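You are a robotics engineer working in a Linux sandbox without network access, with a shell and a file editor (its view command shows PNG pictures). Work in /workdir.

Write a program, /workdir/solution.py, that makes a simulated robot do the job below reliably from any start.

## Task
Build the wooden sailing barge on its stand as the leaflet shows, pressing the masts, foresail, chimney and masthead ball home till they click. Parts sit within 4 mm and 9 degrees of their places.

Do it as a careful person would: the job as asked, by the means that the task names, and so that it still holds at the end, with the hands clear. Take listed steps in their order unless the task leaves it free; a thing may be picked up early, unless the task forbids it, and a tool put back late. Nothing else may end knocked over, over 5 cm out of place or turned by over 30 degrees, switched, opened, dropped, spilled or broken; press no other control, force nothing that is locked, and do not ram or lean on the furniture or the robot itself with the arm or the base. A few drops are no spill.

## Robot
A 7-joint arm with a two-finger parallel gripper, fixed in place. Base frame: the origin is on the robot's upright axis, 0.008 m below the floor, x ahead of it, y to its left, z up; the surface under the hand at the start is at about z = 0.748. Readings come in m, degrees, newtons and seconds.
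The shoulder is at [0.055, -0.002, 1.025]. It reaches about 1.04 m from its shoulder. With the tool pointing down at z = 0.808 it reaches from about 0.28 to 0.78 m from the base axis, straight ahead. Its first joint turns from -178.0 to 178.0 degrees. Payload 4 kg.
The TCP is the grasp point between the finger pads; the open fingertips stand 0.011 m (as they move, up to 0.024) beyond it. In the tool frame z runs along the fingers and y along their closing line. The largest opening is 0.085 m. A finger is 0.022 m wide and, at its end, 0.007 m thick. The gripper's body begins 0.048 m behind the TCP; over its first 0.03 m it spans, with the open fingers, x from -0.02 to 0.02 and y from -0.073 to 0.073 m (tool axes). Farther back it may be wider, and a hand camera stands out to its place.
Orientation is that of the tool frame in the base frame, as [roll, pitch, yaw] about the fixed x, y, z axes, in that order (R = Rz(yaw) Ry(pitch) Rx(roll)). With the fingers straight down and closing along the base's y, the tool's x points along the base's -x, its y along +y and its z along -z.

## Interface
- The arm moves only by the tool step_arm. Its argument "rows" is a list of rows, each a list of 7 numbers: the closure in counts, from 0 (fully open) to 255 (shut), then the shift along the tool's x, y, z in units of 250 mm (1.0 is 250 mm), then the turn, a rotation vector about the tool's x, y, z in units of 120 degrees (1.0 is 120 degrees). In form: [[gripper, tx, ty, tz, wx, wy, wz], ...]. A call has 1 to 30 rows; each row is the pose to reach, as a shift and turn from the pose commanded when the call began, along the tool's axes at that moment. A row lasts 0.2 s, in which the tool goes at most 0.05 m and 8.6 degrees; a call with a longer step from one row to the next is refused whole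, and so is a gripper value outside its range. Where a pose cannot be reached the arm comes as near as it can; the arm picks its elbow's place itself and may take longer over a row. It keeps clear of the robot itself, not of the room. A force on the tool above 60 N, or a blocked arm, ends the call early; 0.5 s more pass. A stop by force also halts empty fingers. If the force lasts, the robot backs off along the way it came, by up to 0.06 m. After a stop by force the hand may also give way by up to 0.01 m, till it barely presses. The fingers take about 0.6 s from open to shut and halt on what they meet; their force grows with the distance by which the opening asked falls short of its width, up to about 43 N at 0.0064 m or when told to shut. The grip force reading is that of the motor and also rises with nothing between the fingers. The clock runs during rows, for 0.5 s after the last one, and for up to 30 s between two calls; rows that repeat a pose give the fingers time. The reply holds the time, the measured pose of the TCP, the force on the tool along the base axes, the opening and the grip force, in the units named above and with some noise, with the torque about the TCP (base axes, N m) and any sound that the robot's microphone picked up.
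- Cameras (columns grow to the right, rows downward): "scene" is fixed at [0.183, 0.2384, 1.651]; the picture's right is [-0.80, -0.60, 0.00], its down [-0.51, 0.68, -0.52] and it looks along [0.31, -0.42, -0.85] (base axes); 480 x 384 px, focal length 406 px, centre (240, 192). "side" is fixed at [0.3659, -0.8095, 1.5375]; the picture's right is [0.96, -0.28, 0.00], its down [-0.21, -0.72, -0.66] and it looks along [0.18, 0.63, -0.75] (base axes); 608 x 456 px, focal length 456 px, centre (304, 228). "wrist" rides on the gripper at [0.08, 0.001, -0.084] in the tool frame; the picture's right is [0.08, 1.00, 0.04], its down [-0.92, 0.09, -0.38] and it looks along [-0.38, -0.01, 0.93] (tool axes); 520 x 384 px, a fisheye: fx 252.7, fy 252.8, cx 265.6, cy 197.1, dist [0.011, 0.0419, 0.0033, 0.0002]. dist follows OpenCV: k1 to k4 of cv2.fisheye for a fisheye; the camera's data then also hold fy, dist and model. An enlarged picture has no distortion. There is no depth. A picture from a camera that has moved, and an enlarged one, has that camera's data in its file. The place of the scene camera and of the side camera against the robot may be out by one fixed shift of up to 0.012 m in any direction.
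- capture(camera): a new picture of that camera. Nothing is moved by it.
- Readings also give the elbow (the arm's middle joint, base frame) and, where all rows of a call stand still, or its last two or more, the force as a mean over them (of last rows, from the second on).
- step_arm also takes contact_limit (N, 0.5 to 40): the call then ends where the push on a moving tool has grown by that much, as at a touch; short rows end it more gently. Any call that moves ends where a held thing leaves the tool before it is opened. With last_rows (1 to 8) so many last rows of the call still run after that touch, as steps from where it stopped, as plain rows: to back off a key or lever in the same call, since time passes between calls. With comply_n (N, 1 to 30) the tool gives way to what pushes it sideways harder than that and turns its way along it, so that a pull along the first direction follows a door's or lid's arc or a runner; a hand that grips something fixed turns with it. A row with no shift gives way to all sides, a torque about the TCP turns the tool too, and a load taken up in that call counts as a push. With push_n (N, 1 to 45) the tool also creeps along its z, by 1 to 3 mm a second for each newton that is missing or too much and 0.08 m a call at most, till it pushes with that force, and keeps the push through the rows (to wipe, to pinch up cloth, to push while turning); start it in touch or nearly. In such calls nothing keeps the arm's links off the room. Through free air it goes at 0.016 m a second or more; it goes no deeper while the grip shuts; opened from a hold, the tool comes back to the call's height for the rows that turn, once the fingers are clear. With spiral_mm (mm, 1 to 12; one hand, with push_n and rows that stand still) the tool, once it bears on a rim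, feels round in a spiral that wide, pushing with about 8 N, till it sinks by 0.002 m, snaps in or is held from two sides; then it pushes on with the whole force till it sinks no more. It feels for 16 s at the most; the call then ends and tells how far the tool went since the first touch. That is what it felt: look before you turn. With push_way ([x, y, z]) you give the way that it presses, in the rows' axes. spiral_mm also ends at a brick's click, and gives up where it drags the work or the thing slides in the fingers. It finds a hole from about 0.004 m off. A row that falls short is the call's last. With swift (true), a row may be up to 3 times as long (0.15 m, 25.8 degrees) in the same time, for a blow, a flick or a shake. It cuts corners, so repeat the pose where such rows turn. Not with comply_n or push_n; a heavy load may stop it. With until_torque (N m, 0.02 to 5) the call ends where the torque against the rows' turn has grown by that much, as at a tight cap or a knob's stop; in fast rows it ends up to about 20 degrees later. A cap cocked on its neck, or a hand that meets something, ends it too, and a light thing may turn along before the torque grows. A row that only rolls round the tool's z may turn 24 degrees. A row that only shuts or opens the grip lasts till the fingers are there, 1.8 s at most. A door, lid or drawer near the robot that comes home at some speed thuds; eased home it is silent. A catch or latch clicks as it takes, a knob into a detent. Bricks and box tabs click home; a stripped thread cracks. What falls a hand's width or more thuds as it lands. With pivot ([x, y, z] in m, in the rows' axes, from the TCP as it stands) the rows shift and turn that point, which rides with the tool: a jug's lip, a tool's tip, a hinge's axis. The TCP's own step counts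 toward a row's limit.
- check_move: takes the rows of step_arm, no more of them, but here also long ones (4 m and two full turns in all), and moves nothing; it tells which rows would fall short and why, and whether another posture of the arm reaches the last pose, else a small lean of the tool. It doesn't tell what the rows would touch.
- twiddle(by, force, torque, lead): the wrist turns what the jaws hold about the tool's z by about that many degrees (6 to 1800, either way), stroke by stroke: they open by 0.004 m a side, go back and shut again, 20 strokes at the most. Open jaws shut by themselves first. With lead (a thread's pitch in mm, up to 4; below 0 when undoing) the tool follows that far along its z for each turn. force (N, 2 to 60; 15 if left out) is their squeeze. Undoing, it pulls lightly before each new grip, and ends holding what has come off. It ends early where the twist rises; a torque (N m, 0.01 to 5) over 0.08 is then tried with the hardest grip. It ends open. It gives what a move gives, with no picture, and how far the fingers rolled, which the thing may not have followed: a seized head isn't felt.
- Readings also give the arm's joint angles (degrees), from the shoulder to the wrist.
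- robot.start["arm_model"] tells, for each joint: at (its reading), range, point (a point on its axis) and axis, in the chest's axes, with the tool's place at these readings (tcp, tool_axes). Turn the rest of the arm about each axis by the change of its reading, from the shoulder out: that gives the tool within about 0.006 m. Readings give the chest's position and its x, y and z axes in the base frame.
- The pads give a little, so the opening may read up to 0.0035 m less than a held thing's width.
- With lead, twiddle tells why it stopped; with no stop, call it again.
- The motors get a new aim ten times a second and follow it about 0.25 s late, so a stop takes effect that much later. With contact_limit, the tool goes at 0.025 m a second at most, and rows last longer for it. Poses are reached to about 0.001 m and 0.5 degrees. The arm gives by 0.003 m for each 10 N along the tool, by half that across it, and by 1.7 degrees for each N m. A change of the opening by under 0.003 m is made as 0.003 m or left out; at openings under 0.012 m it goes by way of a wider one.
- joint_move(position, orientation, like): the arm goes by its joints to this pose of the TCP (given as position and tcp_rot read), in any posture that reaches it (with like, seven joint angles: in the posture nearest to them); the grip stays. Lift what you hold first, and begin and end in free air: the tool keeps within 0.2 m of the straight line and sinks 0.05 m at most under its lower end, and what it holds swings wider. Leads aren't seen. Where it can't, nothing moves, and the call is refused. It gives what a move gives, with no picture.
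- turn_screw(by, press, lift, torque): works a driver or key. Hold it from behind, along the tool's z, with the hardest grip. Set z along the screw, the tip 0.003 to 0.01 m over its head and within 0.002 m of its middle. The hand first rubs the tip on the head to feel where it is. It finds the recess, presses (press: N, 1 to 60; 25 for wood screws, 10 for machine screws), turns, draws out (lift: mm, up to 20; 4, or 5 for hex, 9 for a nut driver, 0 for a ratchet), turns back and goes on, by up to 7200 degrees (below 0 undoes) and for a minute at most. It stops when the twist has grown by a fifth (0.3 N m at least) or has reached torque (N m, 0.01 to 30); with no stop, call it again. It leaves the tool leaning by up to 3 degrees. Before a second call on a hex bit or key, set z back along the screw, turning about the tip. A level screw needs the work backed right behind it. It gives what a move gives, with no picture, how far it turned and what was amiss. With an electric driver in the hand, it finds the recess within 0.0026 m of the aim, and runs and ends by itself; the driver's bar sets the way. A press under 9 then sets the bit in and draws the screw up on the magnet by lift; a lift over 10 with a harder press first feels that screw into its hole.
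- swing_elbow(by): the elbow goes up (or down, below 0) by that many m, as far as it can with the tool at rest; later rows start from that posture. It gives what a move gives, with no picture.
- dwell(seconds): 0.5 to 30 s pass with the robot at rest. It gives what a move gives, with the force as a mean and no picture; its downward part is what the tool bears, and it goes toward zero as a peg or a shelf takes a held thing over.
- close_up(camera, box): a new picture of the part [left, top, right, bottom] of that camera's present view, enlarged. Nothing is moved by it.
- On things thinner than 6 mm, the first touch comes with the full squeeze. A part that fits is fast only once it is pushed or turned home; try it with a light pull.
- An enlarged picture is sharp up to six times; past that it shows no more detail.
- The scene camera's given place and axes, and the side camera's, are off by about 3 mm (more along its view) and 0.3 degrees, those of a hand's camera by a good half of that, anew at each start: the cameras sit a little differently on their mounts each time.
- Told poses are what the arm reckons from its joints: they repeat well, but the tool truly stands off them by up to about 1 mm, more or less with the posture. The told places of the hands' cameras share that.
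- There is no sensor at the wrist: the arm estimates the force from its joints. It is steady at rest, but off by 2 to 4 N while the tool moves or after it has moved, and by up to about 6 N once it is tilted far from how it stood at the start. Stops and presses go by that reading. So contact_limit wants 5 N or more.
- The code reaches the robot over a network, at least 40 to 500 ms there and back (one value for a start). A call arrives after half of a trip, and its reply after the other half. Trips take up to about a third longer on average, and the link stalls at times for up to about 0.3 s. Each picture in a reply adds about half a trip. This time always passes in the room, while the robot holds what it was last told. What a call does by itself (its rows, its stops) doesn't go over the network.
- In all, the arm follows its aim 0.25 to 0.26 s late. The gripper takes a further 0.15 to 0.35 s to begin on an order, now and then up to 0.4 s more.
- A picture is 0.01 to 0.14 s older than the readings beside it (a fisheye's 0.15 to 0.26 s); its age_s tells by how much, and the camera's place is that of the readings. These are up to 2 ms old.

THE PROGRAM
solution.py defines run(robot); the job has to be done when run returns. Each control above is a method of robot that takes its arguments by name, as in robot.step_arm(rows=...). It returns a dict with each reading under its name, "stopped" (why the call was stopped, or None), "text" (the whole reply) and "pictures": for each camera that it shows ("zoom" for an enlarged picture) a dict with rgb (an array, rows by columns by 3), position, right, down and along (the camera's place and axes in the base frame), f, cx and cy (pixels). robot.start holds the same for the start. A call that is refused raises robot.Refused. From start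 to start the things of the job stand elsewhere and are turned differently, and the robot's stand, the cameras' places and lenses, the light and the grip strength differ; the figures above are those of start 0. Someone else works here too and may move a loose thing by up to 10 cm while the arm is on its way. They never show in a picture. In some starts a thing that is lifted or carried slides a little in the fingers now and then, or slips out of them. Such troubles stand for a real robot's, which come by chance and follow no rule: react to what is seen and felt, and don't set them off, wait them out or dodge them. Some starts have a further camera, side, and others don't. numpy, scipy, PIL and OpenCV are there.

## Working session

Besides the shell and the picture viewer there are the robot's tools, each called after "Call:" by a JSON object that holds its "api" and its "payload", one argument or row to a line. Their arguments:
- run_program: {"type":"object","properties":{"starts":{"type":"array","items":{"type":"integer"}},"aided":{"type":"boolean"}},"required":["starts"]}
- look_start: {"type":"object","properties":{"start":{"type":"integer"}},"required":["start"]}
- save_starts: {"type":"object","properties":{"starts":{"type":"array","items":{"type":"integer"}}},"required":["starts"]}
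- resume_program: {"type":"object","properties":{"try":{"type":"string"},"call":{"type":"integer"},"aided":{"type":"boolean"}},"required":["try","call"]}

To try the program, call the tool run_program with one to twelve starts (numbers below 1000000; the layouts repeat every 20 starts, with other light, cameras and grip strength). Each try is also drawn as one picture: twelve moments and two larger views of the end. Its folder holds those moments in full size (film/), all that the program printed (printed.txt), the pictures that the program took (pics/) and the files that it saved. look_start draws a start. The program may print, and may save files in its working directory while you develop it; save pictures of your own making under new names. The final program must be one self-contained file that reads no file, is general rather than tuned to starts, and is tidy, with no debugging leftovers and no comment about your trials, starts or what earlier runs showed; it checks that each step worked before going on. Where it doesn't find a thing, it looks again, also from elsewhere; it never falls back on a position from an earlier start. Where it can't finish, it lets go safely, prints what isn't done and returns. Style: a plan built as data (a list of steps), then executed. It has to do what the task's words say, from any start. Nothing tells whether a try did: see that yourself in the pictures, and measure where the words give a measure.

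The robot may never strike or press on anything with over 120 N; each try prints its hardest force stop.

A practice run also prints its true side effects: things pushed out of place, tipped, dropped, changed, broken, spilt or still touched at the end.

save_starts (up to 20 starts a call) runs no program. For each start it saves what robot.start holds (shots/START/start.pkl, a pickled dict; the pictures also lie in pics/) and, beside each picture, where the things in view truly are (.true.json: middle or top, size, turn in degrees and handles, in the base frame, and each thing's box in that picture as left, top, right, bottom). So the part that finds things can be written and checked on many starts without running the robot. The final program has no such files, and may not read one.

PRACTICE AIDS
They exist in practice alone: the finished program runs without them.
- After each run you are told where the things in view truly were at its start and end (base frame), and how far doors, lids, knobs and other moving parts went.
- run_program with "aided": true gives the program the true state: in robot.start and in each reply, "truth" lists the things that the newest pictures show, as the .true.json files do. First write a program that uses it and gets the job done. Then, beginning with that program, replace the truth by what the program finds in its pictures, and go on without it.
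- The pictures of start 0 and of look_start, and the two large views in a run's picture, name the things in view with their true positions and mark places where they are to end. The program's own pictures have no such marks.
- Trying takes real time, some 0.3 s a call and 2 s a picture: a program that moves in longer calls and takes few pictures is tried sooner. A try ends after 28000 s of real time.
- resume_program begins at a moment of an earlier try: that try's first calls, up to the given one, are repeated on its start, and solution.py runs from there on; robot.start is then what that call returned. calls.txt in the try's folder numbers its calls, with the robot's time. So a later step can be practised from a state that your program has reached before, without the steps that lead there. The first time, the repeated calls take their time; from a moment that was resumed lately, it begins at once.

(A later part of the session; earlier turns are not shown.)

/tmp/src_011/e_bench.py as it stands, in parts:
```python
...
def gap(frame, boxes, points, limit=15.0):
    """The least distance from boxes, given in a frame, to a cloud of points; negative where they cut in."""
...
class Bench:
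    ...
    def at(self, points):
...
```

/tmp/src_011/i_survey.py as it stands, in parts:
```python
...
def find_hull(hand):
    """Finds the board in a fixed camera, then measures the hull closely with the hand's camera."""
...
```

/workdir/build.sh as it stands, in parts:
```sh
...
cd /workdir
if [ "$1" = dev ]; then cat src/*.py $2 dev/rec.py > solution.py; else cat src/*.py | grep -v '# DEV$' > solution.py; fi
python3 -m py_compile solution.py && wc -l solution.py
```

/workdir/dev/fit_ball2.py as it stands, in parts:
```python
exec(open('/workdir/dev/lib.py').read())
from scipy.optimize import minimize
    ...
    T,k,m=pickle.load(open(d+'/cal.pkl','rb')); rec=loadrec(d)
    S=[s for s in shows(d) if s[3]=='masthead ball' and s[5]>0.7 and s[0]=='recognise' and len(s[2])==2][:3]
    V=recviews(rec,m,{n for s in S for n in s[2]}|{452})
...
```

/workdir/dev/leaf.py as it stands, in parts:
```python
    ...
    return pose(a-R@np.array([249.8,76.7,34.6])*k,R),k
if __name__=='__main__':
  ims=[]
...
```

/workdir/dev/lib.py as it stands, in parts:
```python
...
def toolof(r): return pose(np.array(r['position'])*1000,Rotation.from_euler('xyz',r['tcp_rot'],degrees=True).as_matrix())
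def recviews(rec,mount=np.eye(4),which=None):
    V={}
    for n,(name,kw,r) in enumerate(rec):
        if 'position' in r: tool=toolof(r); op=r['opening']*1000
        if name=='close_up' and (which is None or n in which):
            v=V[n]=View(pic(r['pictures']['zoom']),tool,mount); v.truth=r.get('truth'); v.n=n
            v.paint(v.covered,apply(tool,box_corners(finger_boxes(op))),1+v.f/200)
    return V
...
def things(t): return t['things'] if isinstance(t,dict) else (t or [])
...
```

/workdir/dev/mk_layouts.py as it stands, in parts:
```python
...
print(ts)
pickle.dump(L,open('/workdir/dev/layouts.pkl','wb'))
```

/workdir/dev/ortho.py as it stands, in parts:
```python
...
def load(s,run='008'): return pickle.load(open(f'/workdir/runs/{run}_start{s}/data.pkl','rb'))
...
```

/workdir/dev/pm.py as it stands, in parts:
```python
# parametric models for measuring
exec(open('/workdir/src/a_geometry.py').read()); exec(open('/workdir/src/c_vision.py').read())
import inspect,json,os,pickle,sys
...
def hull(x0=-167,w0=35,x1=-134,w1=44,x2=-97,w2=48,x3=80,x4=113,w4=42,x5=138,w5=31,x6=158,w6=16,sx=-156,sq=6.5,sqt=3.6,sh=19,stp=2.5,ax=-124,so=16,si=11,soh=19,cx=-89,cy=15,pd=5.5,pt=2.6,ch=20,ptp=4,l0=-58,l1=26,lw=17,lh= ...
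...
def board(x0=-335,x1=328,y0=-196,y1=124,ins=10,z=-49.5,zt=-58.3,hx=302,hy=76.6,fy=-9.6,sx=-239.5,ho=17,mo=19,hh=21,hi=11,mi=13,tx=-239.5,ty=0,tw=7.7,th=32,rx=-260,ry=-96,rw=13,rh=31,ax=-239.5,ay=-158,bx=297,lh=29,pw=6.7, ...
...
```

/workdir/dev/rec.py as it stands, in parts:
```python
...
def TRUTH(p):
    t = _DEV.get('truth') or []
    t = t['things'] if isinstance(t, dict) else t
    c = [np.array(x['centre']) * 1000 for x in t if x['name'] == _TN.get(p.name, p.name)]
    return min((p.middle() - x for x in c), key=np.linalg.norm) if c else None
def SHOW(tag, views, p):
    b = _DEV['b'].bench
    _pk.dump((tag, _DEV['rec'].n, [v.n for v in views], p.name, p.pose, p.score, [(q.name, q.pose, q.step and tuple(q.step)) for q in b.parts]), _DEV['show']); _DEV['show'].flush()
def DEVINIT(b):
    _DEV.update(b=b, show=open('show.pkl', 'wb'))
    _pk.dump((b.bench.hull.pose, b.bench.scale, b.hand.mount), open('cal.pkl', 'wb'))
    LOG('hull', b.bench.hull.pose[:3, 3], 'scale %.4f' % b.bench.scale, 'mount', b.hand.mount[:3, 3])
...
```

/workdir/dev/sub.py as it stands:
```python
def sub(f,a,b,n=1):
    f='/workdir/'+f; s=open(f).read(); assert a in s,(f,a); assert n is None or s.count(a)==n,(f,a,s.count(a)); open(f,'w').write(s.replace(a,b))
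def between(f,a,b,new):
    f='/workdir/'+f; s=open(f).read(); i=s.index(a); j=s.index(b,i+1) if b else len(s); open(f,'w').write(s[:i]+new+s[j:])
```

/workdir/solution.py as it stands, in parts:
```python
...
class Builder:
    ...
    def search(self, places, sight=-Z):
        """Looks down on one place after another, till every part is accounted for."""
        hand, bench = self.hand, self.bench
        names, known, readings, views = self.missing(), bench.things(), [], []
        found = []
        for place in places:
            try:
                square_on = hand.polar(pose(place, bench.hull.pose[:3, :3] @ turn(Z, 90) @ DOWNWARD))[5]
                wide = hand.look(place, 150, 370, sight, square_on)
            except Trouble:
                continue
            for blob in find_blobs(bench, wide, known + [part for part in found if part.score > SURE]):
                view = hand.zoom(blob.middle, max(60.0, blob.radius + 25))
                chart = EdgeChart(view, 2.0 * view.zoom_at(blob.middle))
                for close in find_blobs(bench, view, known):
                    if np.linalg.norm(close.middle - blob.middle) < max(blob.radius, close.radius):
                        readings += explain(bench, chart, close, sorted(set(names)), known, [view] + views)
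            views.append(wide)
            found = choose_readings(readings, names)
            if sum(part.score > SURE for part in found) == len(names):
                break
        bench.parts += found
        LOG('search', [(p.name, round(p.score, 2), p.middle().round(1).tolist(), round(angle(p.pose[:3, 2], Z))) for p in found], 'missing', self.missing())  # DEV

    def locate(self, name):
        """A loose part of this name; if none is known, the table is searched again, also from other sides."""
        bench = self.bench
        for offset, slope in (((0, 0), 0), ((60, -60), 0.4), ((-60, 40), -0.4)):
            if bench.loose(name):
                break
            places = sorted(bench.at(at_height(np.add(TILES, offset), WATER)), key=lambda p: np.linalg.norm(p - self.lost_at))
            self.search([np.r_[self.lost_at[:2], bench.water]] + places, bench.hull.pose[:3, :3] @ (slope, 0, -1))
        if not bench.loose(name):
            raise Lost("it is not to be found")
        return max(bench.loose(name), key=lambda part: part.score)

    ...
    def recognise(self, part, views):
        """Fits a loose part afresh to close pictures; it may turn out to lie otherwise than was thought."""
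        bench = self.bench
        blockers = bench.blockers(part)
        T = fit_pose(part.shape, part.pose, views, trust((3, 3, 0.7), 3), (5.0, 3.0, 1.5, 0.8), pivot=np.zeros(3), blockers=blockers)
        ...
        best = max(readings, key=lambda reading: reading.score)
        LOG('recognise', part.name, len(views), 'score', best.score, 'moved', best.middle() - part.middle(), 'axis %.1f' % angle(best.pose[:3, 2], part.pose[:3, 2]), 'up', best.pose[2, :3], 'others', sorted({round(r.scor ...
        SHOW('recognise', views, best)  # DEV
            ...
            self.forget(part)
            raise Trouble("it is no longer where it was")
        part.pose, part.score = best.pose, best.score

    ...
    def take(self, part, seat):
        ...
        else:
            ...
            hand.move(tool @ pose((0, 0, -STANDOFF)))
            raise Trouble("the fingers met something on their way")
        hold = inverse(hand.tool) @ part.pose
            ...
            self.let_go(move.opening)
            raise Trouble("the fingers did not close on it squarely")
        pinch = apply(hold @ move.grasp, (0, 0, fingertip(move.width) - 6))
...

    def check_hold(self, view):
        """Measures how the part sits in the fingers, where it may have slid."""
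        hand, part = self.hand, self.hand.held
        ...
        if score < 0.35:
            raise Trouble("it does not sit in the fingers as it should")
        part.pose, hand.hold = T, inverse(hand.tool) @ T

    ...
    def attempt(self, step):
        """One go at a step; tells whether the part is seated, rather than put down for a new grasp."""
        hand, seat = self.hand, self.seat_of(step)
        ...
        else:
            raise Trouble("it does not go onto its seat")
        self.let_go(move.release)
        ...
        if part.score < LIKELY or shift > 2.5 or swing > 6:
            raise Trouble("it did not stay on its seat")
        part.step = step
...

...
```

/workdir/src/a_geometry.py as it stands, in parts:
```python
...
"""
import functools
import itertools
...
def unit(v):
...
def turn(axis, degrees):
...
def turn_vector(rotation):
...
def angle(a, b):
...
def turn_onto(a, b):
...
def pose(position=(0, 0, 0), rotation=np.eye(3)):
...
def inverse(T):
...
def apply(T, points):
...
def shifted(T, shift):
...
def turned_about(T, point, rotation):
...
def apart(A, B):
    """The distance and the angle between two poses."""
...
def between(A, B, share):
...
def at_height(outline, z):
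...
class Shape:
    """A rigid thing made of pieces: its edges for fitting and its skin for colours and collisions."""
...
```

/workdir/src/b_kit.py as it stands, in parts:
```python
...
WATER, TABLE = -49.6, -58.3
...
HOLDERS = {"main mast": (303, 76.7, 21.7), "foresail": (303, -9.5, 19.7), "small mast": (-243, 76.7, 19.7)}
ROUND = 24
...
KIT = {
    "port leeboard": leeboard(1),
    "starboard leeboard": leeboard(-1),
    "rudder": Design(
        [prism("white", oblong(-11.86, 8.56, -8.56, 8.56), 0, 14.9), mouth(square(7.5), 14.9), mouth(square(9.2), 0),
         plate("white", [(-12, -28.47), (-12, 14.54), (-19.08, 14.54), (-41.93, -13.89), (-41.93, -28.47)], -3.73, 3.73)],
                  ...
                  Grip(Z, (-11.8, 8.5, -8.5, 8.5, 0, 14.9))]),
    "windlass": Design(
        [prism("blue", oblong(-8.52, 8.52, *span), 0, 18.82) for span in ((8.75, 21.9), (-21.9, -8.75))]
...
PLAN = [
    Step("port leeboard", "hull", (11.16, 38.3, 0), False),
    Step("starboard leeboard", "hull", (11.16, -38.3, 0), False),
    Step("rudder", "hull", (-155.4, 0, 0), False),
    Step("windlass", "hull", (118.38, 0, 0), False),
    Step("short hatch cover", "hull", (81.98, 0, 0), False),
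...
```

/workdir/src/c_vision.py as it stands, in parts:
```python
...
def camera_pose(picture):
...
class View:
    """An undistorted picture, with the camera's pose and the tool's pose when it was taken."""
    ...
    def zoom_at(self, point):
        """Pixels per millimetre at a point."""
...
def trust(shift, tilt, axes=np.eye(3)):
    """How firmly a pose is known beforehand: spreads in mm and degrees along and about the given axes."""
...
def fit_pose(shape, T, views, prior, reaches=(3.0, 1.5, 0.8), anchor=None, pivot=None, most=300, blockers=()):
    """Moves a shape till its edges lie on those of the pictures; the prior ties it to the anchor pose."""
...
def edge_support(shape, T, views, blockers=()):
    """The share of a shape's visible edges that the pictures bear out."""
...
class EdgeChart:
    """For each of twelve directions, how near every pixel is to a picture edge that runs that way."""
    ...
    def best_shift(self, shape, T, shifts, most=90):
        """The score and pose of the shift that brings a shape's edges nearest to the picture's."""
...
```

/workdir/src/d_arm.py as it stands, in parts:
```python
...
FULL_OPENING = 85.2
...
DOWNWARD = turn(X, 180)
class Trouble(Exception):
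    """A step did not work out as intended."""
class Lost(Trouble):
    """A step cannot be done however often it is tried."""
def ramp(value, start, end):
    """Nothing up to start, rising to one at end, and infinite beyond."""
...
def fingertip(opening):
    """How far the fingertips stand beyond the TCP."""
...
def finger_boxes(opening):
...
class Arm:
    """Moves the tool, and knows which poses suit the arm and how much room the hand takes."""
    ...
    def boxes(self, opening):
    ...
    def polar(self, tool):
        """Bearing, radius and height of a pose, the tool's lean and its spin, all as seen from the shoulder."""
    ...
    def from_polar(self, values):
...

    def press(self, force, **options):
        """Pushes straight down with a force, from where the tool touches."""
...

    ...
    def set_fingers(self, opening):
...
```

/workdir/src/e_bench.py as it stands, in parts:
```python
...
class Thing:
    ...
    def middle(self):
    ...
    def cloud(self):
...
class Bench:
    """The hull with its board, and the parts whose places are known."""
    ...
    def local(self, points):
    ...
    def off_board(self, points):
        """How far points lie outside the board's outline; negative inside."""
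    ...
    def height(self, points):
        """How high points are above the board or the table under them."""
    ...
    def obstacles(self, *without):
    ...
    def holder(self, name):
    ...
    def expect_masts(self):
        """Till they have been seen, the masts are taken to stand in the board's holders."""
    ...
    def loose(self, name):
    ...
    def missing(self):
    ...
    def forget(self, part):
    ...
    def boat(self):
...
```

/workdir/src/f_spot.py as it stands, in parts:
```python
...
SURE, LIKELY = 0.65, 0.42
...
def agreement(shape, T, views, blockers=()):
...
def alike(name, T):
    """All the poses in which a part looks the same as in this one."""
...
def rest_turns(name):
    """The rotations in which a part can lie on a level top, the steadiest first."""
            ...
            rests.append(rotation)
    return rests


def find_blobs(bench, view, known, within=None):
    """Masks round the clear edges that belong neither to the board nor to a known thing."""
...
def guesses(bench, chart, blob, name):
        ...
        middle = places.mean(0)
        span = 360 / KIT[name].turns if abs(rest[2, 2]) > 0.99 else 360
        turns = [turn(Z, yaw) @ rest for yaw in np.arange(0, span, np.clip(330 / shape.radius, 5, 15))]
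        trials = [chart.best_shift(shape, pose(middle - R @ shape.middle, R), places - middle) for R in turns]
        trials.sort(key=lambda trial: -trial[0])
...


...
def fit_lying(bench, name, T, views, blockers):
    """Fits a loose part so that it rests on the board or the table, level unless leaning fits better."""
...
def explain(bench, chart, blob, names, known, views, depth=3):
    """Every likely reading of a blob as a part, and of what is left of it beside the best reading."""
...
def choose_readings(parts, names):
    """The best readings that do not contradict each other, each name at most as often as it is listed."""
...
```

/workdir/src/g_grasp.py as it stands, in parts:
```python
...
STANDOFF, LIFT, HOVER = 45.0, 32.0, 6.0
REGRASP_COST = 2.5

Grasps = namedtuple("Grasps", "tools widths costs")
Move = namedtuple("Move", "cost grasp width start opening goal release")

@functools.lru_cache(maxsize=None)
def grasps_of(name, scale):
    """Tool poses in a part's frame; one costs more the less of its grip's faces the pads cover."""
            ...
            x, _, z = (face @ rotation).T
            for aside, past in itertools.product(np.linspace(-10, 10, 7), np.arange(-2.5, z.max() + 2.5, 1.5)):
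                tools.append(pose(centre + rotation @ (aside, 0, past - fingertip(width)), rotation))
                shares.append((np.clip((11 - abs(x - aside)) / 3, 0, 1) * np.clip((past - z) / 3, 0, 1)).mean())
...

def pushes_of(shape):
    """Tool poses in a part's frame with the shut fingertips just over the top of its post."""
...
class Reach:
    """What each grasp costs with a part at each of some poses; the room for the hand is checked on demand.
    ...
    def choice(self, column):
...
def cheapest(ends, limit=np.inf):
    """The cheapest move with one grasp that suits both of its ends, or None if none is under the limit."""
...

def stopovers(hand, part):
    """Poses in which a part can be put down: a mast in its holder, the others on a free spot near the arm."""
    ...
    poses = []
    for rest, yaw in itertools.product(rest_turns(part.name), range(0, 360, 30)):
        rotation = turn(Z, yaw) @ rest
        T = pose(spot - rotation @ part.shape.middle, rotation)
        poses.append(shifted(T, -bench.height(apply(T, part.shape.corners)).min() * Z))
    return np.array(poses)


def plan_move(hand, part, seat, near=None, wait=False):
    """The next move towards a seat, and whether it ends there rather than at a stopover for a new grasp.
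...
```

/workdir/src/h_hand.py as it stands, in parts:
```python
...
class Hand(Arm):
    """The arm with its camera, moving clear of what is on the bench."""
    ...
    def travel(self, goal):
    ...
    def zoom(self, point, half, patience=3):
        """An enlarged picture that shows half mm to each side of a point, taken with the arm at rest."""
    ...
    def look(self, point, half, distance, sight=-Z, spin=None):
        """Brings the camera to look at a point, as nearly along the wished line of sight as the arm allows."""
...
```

```bash
cd /workdir && python3 - <<'E'
exec(open('dev/sub.py').read())
G='src/g_grasp.py'
sub(G,'''            for aside, past in itertools.product(np.linspace(-10, 10, 7), np.arange(-2.5, z.max() + 2.5, 1.5)):
''','''            depths = np.linspace(-2.5, min(z.max() + 1.5, 10), 8)
            for aside, past in itertools.chain(itertools.product([0], depths), itertools.product((-7, 7), depths[::2]),
                                               itertools.product((-10, -3.5, 3.5, 10), depths[1::2])):
''')
sub(G,'''    for rest, yaw in itertools.product(rest_turns(part.name), range(0, 360, 30)):
        rotation = turn(Z, yaw) @ rest
        T = pose(spot - rotation @ part.shape.middle, rotation)
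        poses.append(shifted(T, -bench.height(apply(T, part.shape.corners)).min() * Z))
''','''    for rest in rest_turns(part.name):
        for yaw in np.arange(0, yaw_span(part.name, rest), 45):
            T = pose(spot, turn(Z, yaw) @ rest) @ pose(-part.shape.middle)
            poses.append(shifted(T, -bench.height(apply(T, part.shape.corners)).min() * Z))
''')
F='src/f_spot.py'
sub(F,'''        span = 360 / KIT[name].turns if abs(rest[2, 2]) > 0.99 else 360
        turns = [turn(Z, yaw) @ rest for yaw in np.arange(0, span, np.clip(330 / shape.radius, 5, 15))]
''','''        turns = [turn(Z, yaw) @ rest for yaw in np.arange(0, yaw_span(name, rest), np.clip(330 / shape.radius, 5, 15))]
''')
sub(F,'''def find_blobs(''','''def yaw_span(name, rest):
    """Over how many degrees a lying part has to be turned before it looks the same again."""
    return 360 / KIT[name].turns if abs(rest[2, 2]) > 0.99 else 360


def find_blobs(''')
sub(F,'''    return rests
''','''    return rests[:3] if KIT[name].turns == ROUND else rests
''')
E
cat > src/j_build.py <<'E'
# ---------------------------------------------------------------- finding loose parts

TILES = [(x * way, y) for y, way in ((50, 1), (-130, -1), (-310, 1)) for x in (345, 115, -115, -345)]


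def search(hand, places, slope=0.0):
    """Looks down on one place after another, till every part is accounted for."""
    bench, axes = hand.bench, hand.bench.board.pose[:3, :3]
    names, known = bench.missing(), bench.things()
    readings, views, found = [], [], []
    for place in places:
        square_on = hand.polar(pose(place, axes @ turn(Z, 90) @ DOWNWARD))[5]
        try:
            wide = hand.look(place, 150, 370, axes @ (slope, 0, -1), square_on)
        except Trouble:
            continue
        for blob in find_blobs(bench, wide, known + [part for part in found if part.score > SURE]):
            view = hand.zoom(blob.middle, max(60.0, blob.radius + 25))
            chart = EdgeChart(view, 2.0 * view.zoom_at(blob.middle))
            for close in find_blobs(bench, view, known):
                if np.linalg.norm(close.middle - blob.middle) < max(blob.radius, close.radius):
                    readings += explain(bench, chart, close, sorted(set(names)), known, [view] + views)
        views.append(wide)
        found = choose_readings(readings, names)
        if sum(part.score > SURE for part in found) == len(names):
            break
    bench.parts += found
    LOG('search', *['%s %.2f %s %d %s;' % (p.name[:9], p.score, bench.local(p.middle()).round(), angle(p.pose[:3, 2], Z), TRUTH(p)) for p in found], 'missing', bench.missing())  # DEV


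def survey(hand):
    """Looks afresh for all the parts that lie on the table."""
    bench = hand.bench
    bench.parts = [part for part in bench.parts if part.seated or upheld(bench, part)]
    search(hand, bench.at(at_height(TILES, WATER)))


def locate(hand, name):
    """A loose part of this name; if none is known, the table is searched again, also from other sides."""
    bench = hand.bench
    for offset, slope in (((0, 0), 0), ((60, -60), 0.4), ((-60, 40), -0.4)):
        if not bench.loose(name):
            places = [bench.last_loss, *bench.at(at_height(np.add(TILES, offset), WATER))]
            search(hand, sorted(places, key=lambda place: np.linalg.norm(place - bench.last_loss)), slope)
    if not bench.loose(name):
        raise Lost("it is not to be found")
    return max(bench.loose(name), key=lambda part: (upheld(bench, part), part.score))


def upheld(bench, part):
    """Whether a part is on the boat or in a holder, rather than lying on the board or the table."""
    return bench.height(part.cloud()).min() > 6 or (part.name in HOLDERS and part.pose[2, 2] > 0.97)


def recognise(bench, part, views):
    """Fits a loose part afresh to close pictures; it may turn out to lie otherwise than was thought."""
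    blockers = bench.blockers(part)
    T = fit_pose(part.shape, part.pose, views, trust((3, 3, 0.7), 3), (5.0, 3.0, 1.5, 0.8), pivot=np.zeros(3), blockers=blockers)
    readings = [Thing(part.name, part.shape, T, agreement(part.shape, T, views, blockers))]
    if not upheld(bench, part) or readings[0].score < LIKELY:
        readings = [fit_lying(bench, part.name, part.pose, views, blockers)]
        chart = EdgeChart(views[0], 2.0 * views[0].zoom_at(part.middle()))
        for blob in find_blobs(bench, views[0], bench.things(part)):
            if np.linalg.norm(blob.middle - part.middle()) < blob.radius + 25:
                readings += explain(bench, chart, blob, [part.name], bench.things(part), views, 0)
    best = max(readings, key=lambda reading: reading.score)
    LOG('recognise', part.name, len(views), 'score', best.score, 'moved', best.middle() - part.middle(), 'axis %.1f' % angle(best.pose[:3, 2], part.pose[:3, 2]), 'up', best.pose[2, :3], 'other', max([0.] + [r.score for r in readings if angle(r.pose[:3, 2], best.pose[:3, 2]) > 20]), 'vs truth', TRUTH(best))  # DEV
    SHOW('recognise', views, best)  # DEV
    if best.score < LIKELY:
        bench.forget(part)
        raise Trouble("it is no longer where it was")
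    part.pose, part.score = best.pose, best.score


# ---------------------------------------------------------------- taking and putting down

def approach(hand, part, seat, wait):
    """Looks at a part from two sides and ends with the hand just short of it; returns the move to make."""
    half = min(part.shape.radius + 18, 85)
    hand.set_fingers(FULL_OPENING)
    bore, outward = part.pose[:3, 2] * (X + Y), unit((part.middle() - hand.shoulder) * (X + Y))
    slope = 0.5 * outward if np.linalg.norm(bore) < 0.8 else 0.7 * bore * np.sign(bore @ outward)
    aside = hand.look(part.middle(), half, 150 + half, slope - Z)
    recognise(hand.bench, part, [aside])
    move, _ = plan_move(hand, part, seat, wait=wait)
    for _ in range(3):
        hand.travel(move.start @ move.grasp @ pose((0, 0, -STANDOFF)))
        recognise(hand.bench, part, [hand.zoom(part.middle(), half), aside])
        move, _ = plan_move(hand, part, seat, move.start @ move.grasp, wait)
        shift, swing = apart(move.start @ move.grasp @ pose((0, 0, -STANDOFF)), hand.aim)
        if shift < 15 and swing < 20:
            return move
    hand.travel(move.start @ move.grasp @ pose((0, 0, -STANDOFF)))
    return move


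def take(hand, part, seat, wait=False):
    move = approach(hand, part, seat, wait)
    tool = move.start @ move.grasp
    LOG('take', part.name, 'cost', move.cost, 'width', move.width, 'opening', move.opening, 'polar', hand.polar(tool).round(), 'put', hand.polar(move.goal @ move.grasp).round(), 'axis', move.grasp[:3, 1].round(1), 'tip', apply(move.grasp, (0, 0, fingertip(move.width))).round())  # DEV
    hand.set_fingers(move.opening)
    hand.move(tool @ pose((0, 0, -30)))
    if not hand.touch_down(tool, 2.0):
        hand.move(tool @ pose((0, 0, -STANDOFF)))
        raise Trouble("the fingers met something on their way")
    hand.set_fingers(0)
    if abs(hand.opening + 0.4 - move.width) > min(3.0, 0.6 * move.width):
        let_go(hand, move.opening)
        raise Trouble("the fingers did not close on it squarely")
    hold = inverse(hand.tool) @ move.start
    pinch = apply(hold @ move.grasp, (0, 0, fingertip(move.width) - 6))
    hold = turned_about(hold, pinch, turn_onto(hold[:3, :3] @ move.grasp[:3, 1], Y))
    hand.held, hand.hold, hand.width = part, shifted(hold, -pinch[1] * Y), move.width
    hand.move(shifted(hand.aim, max(LIFT, KIT[part.name].lead + HOVER) * Z), 12)
    check_hold(hand, hand.zoom(part.middle(), min(part.shape.radius + 12, 70)))


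def check_hold(hand, view):
    """Measures how the part sits in the fingers, where it may have slid."""
    part, axes, pinch = hand.held, hand.tool[:3, :3], hand.pinch()
    shape, before = part.shape, hand.tool @ hand.hold
    pivot, blockers = apply(inverse(before), pinch), hand.bench.blockers(part)
    firm = trust((0.7, 0.4, 0.7), (0.5, 2, 0.5), axes) + trust((99, 99, 0.1), 99, turn_onto(Z, pinch - view.eye))
    fits = [fit_pose(shape, before, [view], firm, reaches, pivot=pivot, blockers=blockers) for reaches in ((1, 0.6), (2.5, 1.2, 0.6))]
    score, T = max(((edge_support(shape, T, [view], blockers), T) for T in fits), key=lambda fit: fit[0])
    first = score  # DEV
    if score < 0.8:
        chart = EdgeChart(view, 1.2 * view.zoom_at(pinch))
        slides = np.array(list(itertools.product(np.arange(-8, 9), [0], np.arange(-4, 13)))) @ axes.T
        trials = [chart.best_shift(shape, turned_about(before, pinch, turn(axes[:, 1], swing)), slides)
                  for swing in range(-42, 43, 6)]
        fits = [(score + 0.04, T)]
        for _, T in sorted(trials, key=lambda trial: -trial[0])[:5] + fits:
            T = fit_pose(shape, T, [view], trust((5, 0.5, 5), (0.7, 15, 0.7), axes), (2.0, 1.5, 1.0, 0.6),
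                         anchor=before, pivot=pivot, blockers=blockers)
            fits.append((edge_support(shape, T, [view], blockers) - apart(T, before)[1] / 400, T))
        score, T = max(fits, key=lambda fit: fit[0])
    LOG('hold', part.name, first, score, 'slid', (apply(T, pivot) - pinch) @ axes, 'turned', turn_vector(T[:3, :3] @ before[:3, :3].T) @ axes, 'vs truth', TRUTH(Thing(part.name, shape, T)))  # DEV
    SHOW('hold', [view], Thing(part.name, shape, T, score))  # DEV
    if score < 0.35:
        raise Trouble("it does not sit in the fingers as it should")
    part.pose, hand.hold = T, inverse(hand.tool) @ T


def let_go(hand, opening):
    hand.held = None
    hand.set_fingers(opening)
    hand.move(hand.aim @ pose((0, 0, -STANDOFF)), 15)


def put_down(hand, move):
    tool = move.goal @ inverse(hand.hold)
    hand.travel(shifted(tool, LIFT * Z))
    hand.touch_down(shifted(tool, -2 * Z), 3.5)
    let_go(hand, move.release)


def free_hand(hand):
    """Puts down whatever is still held: on a face that it can rest on, or else just as it hangs."""
    part = hand.held
    if part:
        stops = stopovers(hand, part)
        move = cheapest([Reach(hand, part, np.concatenate([alike(part.name, T) for T in stops]))])
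        move = move or cheapest([Reach(hand, part, lying_poses(hand, part, [part.pose[:3, :3]]))])
        if move is None:
            raise Lost("it cannot be put down")
        put_down(hand, move)


# ---------------------------------------------------------------- seating

def track_boat(bench, step, view):
    """The hull lies loose on its stand: shifts the whole boat to where a picture shows a step's host."""
    host, place, axes = bench.host(step), np.multiply(step.place, bench.scale), bench.hull.pose[:3, :3]
    prior = trust((2, 1, 0.03), (0.03, 0.03, 0.15) if host is bench.hull else 0.5, axes)
    blockers = bench.blockers(host, bench.board)
    fits = []
    for slide in (0, -2.5, 2.5):
        T = fit_pose(host.shape, shifted(host.pose, slide * axes[:, 0]), [view], prior, (2.0, 1.2, 0.6), host.pose, place,
                     2000, blockers)
        fits.append((edge_support(host.shape, T, [view], blockers) - 0.01 * abs(slide), T))
    support, T = max(fits, key=lambda fit: fit[0])
    shift = (apply(T, place) - apply(host.pose, place)) * (X + Y)
    LOG('host', host.name, np.array([f[0] for f in fits]), shift, 'boat', bench.local(bench.hull.pose[:3, 3] + shift))  # DEV
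    for thing in bench.boat() if support > LIKELY else ():
        thing.pose = shifted(thing.pose, shift)


def line_up(hand, step, variant):
    """Brings the held part just over its seat, by sight."""
    bench, part = hand.bench, hand.held
    above = pose((0, 0, KIT[step.part].lead * bench.scale + HOVER)) @ variant
    hand.travel(shifted(bench.seat(step) @ above, 2 * HOVER * Z) @ inverse(hand.hold))
    for _ in range(4):
        view = hand.zoom(part.pose[:3, 3] - HOVER * Z, np.clip(part.shape.radius + 15, 38, 58))
        check_hold(hand, view)
        track_boat(bench, step, view)
        shift, swing = apart(bench.seat(step) @ above, part.pose)
        LOG('line_up', part.pose[:3, 3] - (bench.seat(step) @ above)[:3, 3], swing)  # DEV
        if shift < 1.5 and swing < 1.5:
            break
        hand.move(bench.seat(step) @ above @ inverse(hand.hold), contact_limit=8)


def insert(hand, step, variant, feel):
    """Slides the held part down to its seat, feeling round for the way in if asked; tells whether it got there."""
    tool = hand.bench.seat(step) @ variant @ inverse(hand.hold)
    aim, near = shifted(tool, -1.5 * Z), 5.5 if step.clicks else 3.5
    arrived = hand.touch_down(aim, near)
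    if not arrived and feel:
        hand.press(9, spiral_mm=3)
        arrived = hand.touch_down(shifted(hand.aim, (aim - hand.aim)[2, 3] * Z), near)
    LOG('insert', step.part, 'off', (hand.tool - tool)[:3, 3])  # DEV
    if not arrived:
        hand.move(shifted(hand.aim, ((tool - hand.aim)[2, 3] + KIT[step.part].lead + 2 * HOVER) * Z), 8)
    return arrived


def press_home(hand):
    for force in (18, 30, 45):
        if not hand.clicked:
            hand.press(force)


def push_home(hand, part):
    """Presses a part that stands on its seat with the shut fingertips."""
    move = cheapest([Reach(hand, part, part.pose[None], pushes_of(part.shape))])
    if move is None:
        raise Lost("there is no room to press it home")
    tool = part.pose @ move.grasp
    hand.travel(shifted(tool, 2 * HOVER * Z))
    hand.set_fingers(0)
    hand.touch_down(shifted(tool, -4 * Z), 8.0)
    press_home(hand)
    hand.move(shifted(tool, 3 * HOVER * Z), 8)
    hand.set_fingers(FULL_OPENING)


def sits(hand, part, step, variant):
    """Whether a part shows on its seat; in doubt it is looked at from a second side."""
    bench, shape = hand.bench, part.shape
    half = min(shape.radius + 25, 85)
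    views = [hand.zoom(part.middle(), half)]
    while True:
        track_boat(bench, step, views[-1])
        seat, blockers = bench.seat(step) @ variant, bench.blockers(part)
        prior = trust((0.3, 0.3, 3) if len(views) == 1 else 3, 3)
        fits = [fit_pose(shape, T, views, prior, reaches, anchor=seat, pivot=np.zeros(3), blockers=blockers)
                for T, reaches in ((seat, (1.2, 0.8)), (part.pose, (3, 1.5, 0.8)), (shifted(seat, 5 * Z), (3, 1.5, 0.8)))]
        part.pose = max(fits, key=lambda T: agreement(shape, T, views, blockers) - apart(T, seat)[0] / 100)
        part.score = agreement(shape, part.pose, views, blockers)
        shift, swing = apart(part.pose, seat)
        LOG('inspect', part.name, len(views), part.score, (inverse(seat) @ part.pose)[:3, 3], turn_vector((inverse(seat) @ part.pose)[:3, :3]))  # DEV
        SHOW('inspect', views[::-1], part)  # DEV
        if part.score > LIKELY and shift < 2.5 + step.clicks and swing < 7:
            part.pose = seat
            return True
        if len(views) > 1:
            return False
        aslant = np.sign((views[0].eye - part.middle()) @ bench.hull.pose[:3, 0]) * 0.4
        views.append(hand.look(part.middle(), half, 150 + half, bench.hull.pose[:3, :3] @ (aslant, 0.9, -1)))


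# ---------------------------------------------------------------- working through the plan

def in_the_way(bench, part):
    """Whether a loose part lies where the growing boat would cover it or shut it in."""
    x, y, _ = bench.local(part.cloud()).T
    return part.name not in HOLDERS and ((x > -225) & (x < 185) & (y > -62)).any()


def set_aside(hand, step):
    """One go at taking a step's part out of the boat's way; tells whether it is clear now."""
    part = next((part for part in hand.bench.loose(step.part) if in_the_way(hand.bench, part)), None)
    if part:
        take(hand, part, hand.bench.seat(step), wait=True)
        put_down(hand, plan_move(hand, part, hand.bench.seat(step), wait=True)[0])
    return True


def fit_part(hand, step):
    """One go at a step; tells whether the part is seated, rather than put down for a new grasp."""
    bench, part = hand.bench, locate(hand, step.part)
    take(hand, part, bench.seat(step))
    for feel in (False, False, True):
        move, final = plan_move(hand, part, bench.seat(step))
        if not final:
            put_down(hand, move)
            return False
        variant, hand.clicked = inverse(bench.seat(step)) @ move.goal, False
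        line_up(hand, step, variant)
        if insert(hand, step, variant, feel):
            break
    else:
        raise Trouble("it does not go onto its seat")
    if step.clicks and np.linalg.norm((hand.pinch() - part.pose[:3, 3])[:2]) < 10:
        press_home(hand)
    let_go(hand, move.release)
    hand.set_fingers(FULL_OPENING)
    for _ in range(3):
        if not sits(hand, part, step, variant) and not (step.clicks and hand.clicked):
            raise Trouble("it did not stay on its seat")
        if hand.clicked or not step.clicks:
            part.pose, part.seated = bench.seat(step) @ variant, True
            return True
        push_home(hand, part)
    raise Lost("it does not click home")


def carry_out(hand, action, step):
    """Repeats an action till it has worked, with a fresh look at the table when it keeps failing."""
    failures = 0
    for _ in range(12):
        try:
            free_hand(hand)
            if failures % 3 == 2:
                failures += 1
                survey(hand)
            if action(hand, step):
                return
        except Lost:
            raise
        except (Trouble, hand.robot.Refused) as trouble:
            LOG('TROUBLE', step.part, trouble); print('TROUBLE', step.part, trouble)  # DEV
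            failures += 1
            if failures > 8:
                raise Lost(trouble) from trouble
    raise Lost("no grasp leads to its seat")


def run(robot):
    hand, to_do = Hand(robot), list(PLAN)
    try:
        find_hull(hand)
        DEVINIT(hand)  # DEV
        survey(hand)
        for step in PLAN:
            with contextlib.suppress(Lost):
                carry_out(hand, set_aside, step)
        while to_do:
            LOG('STEP', to_do[0].part)  # DEV
            carry_out(hand, fit_part, to_do[0])
            to_do.pop(0)
        print("The barge is built.")
    except (Trouble, robot.Refused) as trouble:
        print("Stopped at the %s: %s." % (to_do[0].part, trouble))
        print("Not done: %s." % ", ".join(step.part for step in to_do))
    if hand.bench:
        with contextlib.suppress(Trouble, robot.Refused):
            free_hand(hand)
            hand.travel(hand.from_polar([hand.polar(hand.aim)[0], 400, hand.bench.table + 300, 0, 0, 0])[0])
E
python3 - <<'E'
exec(open('/workdir/dev/sub.py').read())
sub('src/a_geometry.py','import functools','import contextlib\nimport functools')
sub('src/d_arm.py','''    def press(''','''    def touch_down(self, goal, near):
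        """Goes gently towards a pose, a little more firmly after each touch; tells whether it came that near."""
        for limit in (6, 9, 12):
            self.move(goal, 3.0, contact_limit=limit)
            if apart(self.tool, goal)[0] < near:
                return True
        return False

    def press(''')
between('src/g_grasp.py','def stopovers(','def plan_move(','''def lying_poses(hand, part, rests):
    """Poses of a part, in each of some rotations and yaws, on a free spot that the arm reaches easily."""
    bench = hand.bench
    spots = bench.at(list(itertools.product(range(-280, 281, 14), range(-330, -110, 14), [WATER])))
    free = np.minimum(cKDTree(bench.obstacles(part)[:, :2]).query(spots[:, :2])[0], part.shape.radius + 45)
    merit = (free - abs(np.linalg.norm((spots - hand.shoulder)[:, :2], axis=1) - 490) / 8
             - np.linalg.norm(spots - part.middle(), axis=1) / 25 + 8 * (bench.off_board(spots) < 0))
    poses = [pose(spots[merit.argmax()], turn(Z, yaw) @ rest) @ pose(-part.shape.middle)
             for rest in rests for yaw in np.arange(0, yaw_span(part.name, rest), 45)]
    return np.array([shifted(T, -bench.height(apply(T, part.shape.corners)).min() * Z) for T in poses])


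def stopovers(hand, part):
    if part.name in HOLDERS:
        return hand.bench.holder(part.name)[None]
    return lying_poses(hand, part, rest_turns(part.name))


''')
R='dev/rec.py'
sub(R,"q.step and tuple(q.step)","q.seated")
sub(R,"b.hand.mount","b.mount",2)
sub(R,"""    return min((p.middle() - x for x in c), key=np.linalg.norm) if c else None""","""    return min((p.middle() - x for x in c), key=np.linalg.norm).round(1) if c else ''""")
L='dev/lib.py'
sub(L,"""    V={}
""","""    V={}; c0=inverse(toolof(rec[0][2]))@camera_pose(rec[0][2]['pictures']['wrist'])
""")
sub(L,"            v=V[n]=View(","            tool=camera_pose(r['pictures']['zoom'])@inverse(c0); v=V[n]=View(")
E
cat > dev/sim.py <<'E'
# offline kinematic simulation with perfect perception: sim.py first last [v]
exec(open('/workdir/dev/lib.py').read())
LAY=pickle.load(open('/workdir/dev/layouts.pkl','rb')); VERB=len(sys.argv)>3
class FR:
    Refused=type('Refused',(Exception,),{})
    def __init__(s,st): s.start=st
def mk(seed):
    rng=np.random.default_rng(seed); T,k,tr=LAY[seed%40]; st=pickle.load(open(f'/workdir/shots/{seed%40}/start.pkl','rb'))
    h=Hand(FR(st))
    if seed>=40: T=pose(T[:3,3]+rng.uniform(-1,1,3)*(12,60,5),turn(Z,rng.uniform(-4,4))@T[:3,:3])
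    b=h.bench=Bench(T,round(k,2)); b.expect_masts()
    ts=[t for t in tr if t['name']=='topsail'][0]
    for name in ['topsail']+[n for n in b.missing() if n!='topsail']:
        sh=b.shapes[name]; R=rest_turns(name); up=max(R,key=lambda r:r[2,2]); side=min(R,key=lambda r:abs(r[2,2]))
        for it in range(500):
            if 'lee' in name: r=R[rng.choice([0,1,2,3],p=[.25,.05,.3,.4])]
            elif name=='chimney': r=side
            elif name in('barrel','windlass'): r=side if rng.random()<.15 else up
            elif name=='rudder': r=R[rng.integers(len(R))] if rng.random()<.3 else up
            else: r=up
            p=b.at((rng.uniform(-400,400),rng.uniform(-330,-65),0)); yaw=rng.uniform(0,360)
            if name=='topsail':
                p=apply(T@inverse(LAY[seed%40][0]),np.array(ts['centre'])*1000)+rng.normal(size=3)*it
                if seed<40: yaw=ts['yaw']
            P=pose(p,turn(Z,yaw)@r)@pose(-sh.middle); P=shifted(P,-b.height(apply(P,sh.corners)).min()*Z); t=Thing(name,sh,P,1.)
            ob=np.concatenate([q.cloud() for q in b.things(b.board)]+[b.fixtures[b.fixtures[:,2]>b.water+3]])
            if cKDTree(ob[:,:2]).query(t.cloud()[:,:2])[0].min()>(3 if name=='topsail' else 14) and np.linalg.norm(p[:2])>345: break
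        b.parts.append(t)
    h.aim=h.tool=h.from_polar([0,400,b.table+300,0,0,0])[0]; h.joints=np.zeros(7)
    return h
def _follow(s,poses,**o):
    s.aim=s.tool=poses[-1]; s.opening=FULL_OPENING*(1-s.closure/255)
    if s.closure==255: s.opening=max(0,s.want-0.4)
    if 'push_n' in o: s.clicked=s.clicked or not s.held or np.random.random()<.15
    return True
Arm.follow=_follow
Hand.zoom=lambda s,*a:None
def recognise(*a): pass
def track_boat(*a): pass
def survey(*a): pass
def check_hold(*a): pass
def sits(hand,part,step,variant): part.pose=hand.bench.seat(step)@variant; return True
_ap=approach
def approach(hand,*a):
    m=_ap(hand,*a); hand.want=m.width; COST.append((a[0].name,m.cost)); return m
_pd=put_down
def put_down(hand,move):
    p=hand.held; _pd(hand,move); p.pose=move.goal
_LOG=LOG
def LOG(*a):
    if VERB and a[0] in('take',): _LOG(*a)
def one(seed):
    global COST,h
    COST=[]; h=mk(seed); t=time.time(); bad=[]; slow=[]
    for action in (set_aside,fit_part):
        for step in PLAN:
            t1=time.time()
            try:
                for k in range(5):
                    if action(h,step): break
                else: raise Trouble('loop')
            except Trouble as e:
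                import traceback; tb=traceback.extract_tb(e.__traceback__)
                p=h.held or h.bench.loose(step.part)[0]
                bad.append('%s/%s: %s @%s up%s at%s'%(action.__name__[:3],step.part,str(e)[9:25],'>'.join(x.name for x in tb[2:]),p.pose[2,:3].round(1),h.bench.local(p.pose[:3,3]).round())); h.held=None
                h.aim=h.tool=h.from_polar([0,400,h.bench.table+300,0,0,0])[0]
                if action is fit_part: p.pose=h.bench.seat(step); p.seated=True
            if time.time()-t1>25: slow.append('%s %.0fs'%(step.part[:8],time.time()-t1))
    print(seed,'takes',len(COST),'%.0fs'%(time.time()-t),[(n[:6],round(float(c),1)) for n,c in COST if c>4],slow,*bad,flush=True)
if __name__=='__main__':
    for seed in range(int(sys.argv[1]),int(sys.argv[2])+1): one(seed)
E
timeout 550 python3 dev/sim.py 0 0 v & timeout 550 python3 dev/sim.py 1 1 > /tmp/o1; wait; cat /tmp/o1
```

```text
take port leeboard cost 1.40 width 24.70 opening 36.70 polar [-40. 610. 790.  -4.  14.  17.] put [-17. 686. 838.  -7.  -2. -72.] axis [-0. -1. -0.] tip [0. 4. 6.]
take starboard leeboard cost 0.95 width 24.70 opening 36.70 polar [ 21. 581. 782.   2.  14.  -9.] put [-19. 606. 838.  -7.  -3. -70.] axis [-0. -1. -0.] tip [ 0. -4.  6.]
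take windlass cost 0.20 width 43.80 opening 55.80 polar [-37. 485. 776.  -4.   6.  36.] put [-27. 689. 834.  -7.  -3. 118.] axis [0. 1. 0.] tip [1. 0. 5.]
take short hatch cover cost 3.32 width 37.80 opening 49.80 polar [-51. 742. 778.   4. -14.  15.] put [-46. 481. 778. -15.  -0. -89.] axis [-1. -0. -0.] tip [ 0. -0.  6.]
take short hatch cover cost 0.43 width 41.56 opening 53.56 polar [-47. 484. 776.  -0.   7.   2.] put [-24. 673. 835.  -7.  -3. 115.] axis [0. 1. 0.] tip [0. 0. 5.]
take long hatch cover cost 0.12 width 41.52 opening 53.52 polar [-11. 441. 784.   0.   0. -53.] put [-16. 638. 834.   0.   0. 107.] axis [0. 1. 0.] tip [0. 0. 3.]
take deck cabin cost 0.20 width 49.68 opening 61.68 polar [-56. 618. 774.   0.   0. 100.] put [-10. 621. 833.   0.   0. 101.] axis [0. 1. 0.] tip [0. 0. 4.]
take barrel cost 8.07 width 19.10 opening 31.10 polar [-43. 678. 787.  -6.   2. 102.] put [-26. 537. 787.  -6.   3.  89.] axis [0. 1. 0.] tip [ 4.  0. 12.]
take barrel cost 5.20 width 19.10 opening 31.10 polar [-28. 537. 785.  54.   3.  90.] put [-11. 625. 852. -37.  -8. 102.] axis [-0. -1. -0.] tip [ 3.  0. 10.]
take barrel cost 0.09 width 19.10 opening 31.10 polar [ 23. 399. 777.   0.   0.   1.] put [-15. 635. 850.   0.   0. 106.] axis [0. 1. 0.] tip [0. 0. 4.]
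take barrel cost 0.02 width 19.10 opening 31.10 polar [ -51.  557.  777.    0.    0. -110.] put [-17. 642. 850.   0.   0. -72.] axis [-0. -1. -0.] tip [0. 0. 4.]
take barrel cost 0.48 width 19.10 opening 31.10 polar [  8. 309. 778.  -1.   7.   6.] put [-19. 648. 852.  -7.  -3. 110.] axis [-0. -1. -0.] tip [-1.  0.  5.]
take lifebuoy cost 1.40 width 35.00 opening 47.00 polar [-29. 609. 784.   0.   0.  23.] put [-24. 674. 849.   0.   0. -95.] axis [0. 1. 0.] tip [0. 0. 3.]
take chimney cost 5.23 width 16.34 opening 28.34 polar [-52. 705. 779.  -4.   1.  70.] put [ -8. 612. 854. -75. -33. -66.] axis [-0. -1. -0.] tip [ 3.  0. 23.]
take foresail cost 2.41 width 3.64 opening 15.64 polar [-35. 741. 858. -18. -13. 126.] put [-23. 669. 908. -21.  -9. 114.] axis [0. 1. 0.] tip [-64.   0.  78.]
take main mast cost 1.84 width 7.72 opening 19.72 polar [-36. 845. 913.  27. -36.  37.] put [-22. 650. 963.  17. -42.  23.] axis [1. 0. 0.] tip [  0.   7. 138.]
take small mast cost 0.59 width 7.71 opening 19.71 polar [  4. 688. 858.   7.  -0.  87.] put [ -7. 616. 908.   7.   1.  98.] axis [0. 1. 0.] tip [-1.  0. 76.]
take masthead ball cost 1.20 width 18.80 opening 30.80 polar [ -18.  512.  786.   -7.    2. -103.] put [ -21.  656. 1000.    1.   -7.    7.] axis [-0. -1. -0.] tip [0. 0. 4.]
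0 takes 18 166s [('barrel', 8.1), ('barrel', 5.2), ('chimne', 5.2)] ['barrel 98s'] set/topsail: no room to grasp @take>approach>approach>plan_move up[0.1 0.  1. ] at[ 20.  81. -49.] fit/rudder: no room to grasp @take>approach>approach>plan_move up[ 0.  0. -1.] at[-392. -289.  -43.] fit/topsail: no room to grasp @take>approach>approach>plan_move up[0.1 0.  1. ] at[ 20.  81. -49.]
1 takes 19 28s [('topsai', 5.2)] []
```

```bash
cd /workdir && python3 - <<'E'
exec(open('/workdir/dev/lib.py').read())
LAY=pickle.load(open('/workdir/dev/layouts.pkl','rb'))
from collections import defaultdict
D=defaultdict(list)
for s in range(40):
    for t in LAY[s][2]:
        if t.get('tilt',0)>(35 if t['name']=='leeboard' else 18) and t['name']!='stove chimney' and not (t['name']=='leeboard' and 80<t['tilt']<100): D[t['name']].append((s,t['tilt']))
for k,v in D.items(): print(k,v)
print(sorted(round(np.hypot(t['centre'][0]-.055,t['centre'][1])*1000) for s in range(20) for t in LAY[s][2] if t['name'] not in('topsail','main mast','small mast'))[::-1][:25])
print(sorted(round(np.hypot(t['centre'][0]-.055,t['centre'][1])*1000) for s in range(20) for t in LAY[s][2])[:25])
st=pickle.load(open(f'/workdir/shots/0/start.pkl','rb')); h=Hand(type('R',(),dict(start=st)))
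g=grasps_of('topsail',1.0); sh=Shape(KIT['topsail'].pieces); sweep=np.array([(0, 0), (0, 0), (-STANDOFF, 0)])
i=[k for k in range(len(g.costs)) if g.tools[k][0,1]>.9 and g.tools[k][2,2]<-.7 and g.tools[k][1,2]>-.01]
t=time.time(); ok=[k for k in i if gap(g.tools[k],h.boxes(g.widths[k]+4)+sweep,sh.cloud)>1.1]; print(len(g.costs),len(i),len(ok),(time.time()-t)/len(i))
for k in ok[:40]: print(round(angle(g.tools[k][:3,2],-Z)),apply(g.tools[k],(0,0,fingertip(15))).round(1),round(g.costs[k],1),end='; ')
E
```

```text
toy barrel [(2, 86), (8, 94), (9, 85), (22, 94), (28, 94), (29, 94)]
rudder [(6, 54), (26, 54)]
leeboard [(25, 162)]
windlass [(35, 90)]
[737, 704, 702, 701, 700, 699, 692, 682, 679, 679, 678, 677, 669, 668, 664, 661, 660, 659, 656, 653, 651, 647, 646, 644, 636]
[299, 305, 319, 322, 328, 340, 344, 353, 353, 358, 358, 363, 364, 368, 369, 369, 370, 371, 371, 373, 375, 378, 381, 384, 385]
11208 406 7 0.0003040142247242293
0 [ 0.  14.8 20.1] 4.1; 0 [ 0.  14.7 16.6] 3.6; 0 [ 0.  14.7 13. ] 3.1; 0 [  0.  -14.8  20.1] 4.3; 0 [  0.  -14.8  16.6] 3.8; 0 [  0.  -14.8  13. ] 3.3; 7 [  0.  -13.8  15.3] 4.1; 
```

```bash
cd /workdir && python3 - <<'E'
exec(open('/workdir/dev/sub.py').read())
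G='src/g_grasp.py'
between(G,'@functools.lru_cache','def pushes_of','''def pad_places(face, cloud, width):
    """For offsets of the fingertips across and along the tool: the share of a face that they cover, if they fit."""
    shares = np.einsum("an,dn->ad", np.clip((11 - abs(face[:, 0] - ASIDES[:, None])) / 3, 0, 1),
                       np.clip((DEPTHS[:, None] - face[:, 2]) / 3, 0, 1)) / len(face)
    for (_, half), (y0, y1), (_, end) in finger_boxes(width + 5):
        x, _, z = cloud[(cloud[:, 1] > y0 - 1.5) & (cloud[:, 1] < y1 + 1.5)].T
        beside = abs(x - ASIDES[:, None]) < half + 1.2
        behind = z - DEPTHS[:, None] < end - fingertip(width) + 1.2
        shares[beside @ behind.T] = 0
    return shares


@functools.lru_cache(maxsize=None)
def grasps_of(name, scale):
    """Tool poses in a part's frame; one costs more the less of its grip's faces the pads cover."""
    cloud, found = Shape(KIT[name].pieces, scale).cloud, []
    for rank, (axis, box) in enumerate(KIT[name].grips):
        across = np.abs(axis).argmax()
        frame, box = turn_onto(np.eye(3)[across], axis), np.reshape(box, (3, 2)) * scale
        centre, width = frame @ box.mean(1), np.ptp(box[across])
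        face = np.array(list(itertools.product(*np.linspace(*box.T, 15, axis=1)))) @ frame.T - centre
        face, area = face[abs(face @ axis) < 0.01], np.ptp(box, axis=1).prod() / width
        for swing in np.arange(0, 360, 7.5):
            ahead = turn(axis, swing) @ frame[:, across - 1]
            rotation = np.c_[np.cross(axis, ahead), axis, ahead]
            covered = area * pad_places(face @ rotation, (cloud - centre) @ rotation, width)
            costs = (3.5 * ramp(covered / min(area, 140), 1, 0.18) + 0.4 * (1 - covered / min(area, 240)).clip(0)
                     + ASIDES[:, None] ** 2 / 200 + 0.2 * rank + 1.5 * (width < 5))
            choices = {(costs[:, d].argmin(), d) for d in range(len(DEPTHS))}
            choices |= {((costs[:, d] + 9 * (side * ASIDES < 7)).argmin(), d) for side in (-1, 1) for d in range(1, len(DEPTHS), 3)}
            for (a, d), flip in itertools.product(choices, (0, 180) if KIT[name].turns == 1 else (0,)):
                tool = pose(centre + rotation @ (ASIDES[a], 0, DEPTHS[d] - fingertip(width)), rotation @ turn(Z, flip))
                found += [(tool, width, costs[a, d])] if np.isfinite(costs[a, d]) else []
    return Grasps(*map(np.array, zip(*found)))


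''')
sub(G,'REGRASP_COST = 2.5\n','REGRASP_COST = 2.5\nASIDES, DEPTHS = np.arange(-15, 15.1, 1.0), np.arange(-3, 10.1, 1.3)\n')
E
cat > dev/prof.py <<'E'
import sys,cProfile,pstats
seed=int(sys.argv[1]); sys.argv=['x','0','-1']+sys.argv[2:]
exec(open('/workdir/dev/sim.py').read())
cProfile.run('one(seed)','/tmp/p.out'); 
import io; s=io.StringIO(); pstats.Stats('/tmp/p.out',stream=s).sort_stats('cumtime').print_stats('src',14); print('\n'.join(l[:120] for l in s.getvalue().split('\n') if 'src' in l))
print({n:len(grasps_of(n,h.bench.scale).costs) for n in KIT})
E
timeout 550 python3 dev/prof.py 0
```

```text
0 takes 18 68s [('barrel', 8.3), ('barrel', 5.4), ('chimne', 5.8)] ['barrel 32s'] set/topsail: no room to grasp @take>approach>approach>plan_move up[0.1 0.  1. ] at[ 20.  81. -49.] fit/rudder: no room to grasp @take>approach>approach>plan_move up[ 0.  0. -1.] at[-392. -289.  -43.] fit/topsail: no room to grasp @take>approach>approach>plan_move up[0.1 0.  1. ] at[ 20.  81. -49.]
   List reduced from 454 to 117 due to restriction <'src'>
       20    0.001    0.000   65.166    3.258 /workdir/src/j_build.py:281(fit_part)
       57    0.010    0.000   62.978    1.105 /workdir/src/g_grasp.py:142(plan_move)
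       21    0.001    0.000   59.949    2.855 /workdir/src/j_build.py:97(take)
       21    0.011    0.001   59.897    2.852 /workdir/src/j_build.py:77(approach)
      542    0.111    0.000   59.024    0.109 /workdir/src/g_grasp.py:112(cheapest)
    69223    0.050    0.000   58.613    0.001 /workdir/src/g_grasp.py:118(<genexpr>)
    37565    0.500    0.000   58.563    0.002 /workdir/src/g_grasp.py:82(settle)
    80719   15.493    0.000   47.080    0.001 /workdir/src/e_bench.py:15(gap)
    41663    0.092    0.000   42.995    0.001 /workdir/src/e_bench.py:63(room)
    31437    0.161    0.000   10.489    0.000 /workdir/src/d_arm.py:80(strain)
    31437    1.251    0.000    8.253    0.000 /workdir/src/d_arm.py:64(joints_for)
   173462    6.157    0.000    6.188    0.000 /workdir/src/a_geometry.py:55(apply)
       83    0.002    0.000    3.920    0.047 /workdir/src/h_hand.py:40(route)
     4206    0.006    0.000    3.838    0.001 /workdir/src/h_hand.py:29(room)
{'port leeboard': 3486, 'starboard leeboard': 3488, 'rudder': 4250, 'windlass': 1686, 'short hatch cover': 1820, 'long hatch cover': 1317, 'deck cabin': 1824, 'barrel': 764, 'lifebuoy': 694, 'chimney': 764, 'foresail': 4914, 'main mast': 3746, 'small mast': 2202, 'topsail': 3546, 'masthead ball': 728}
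```

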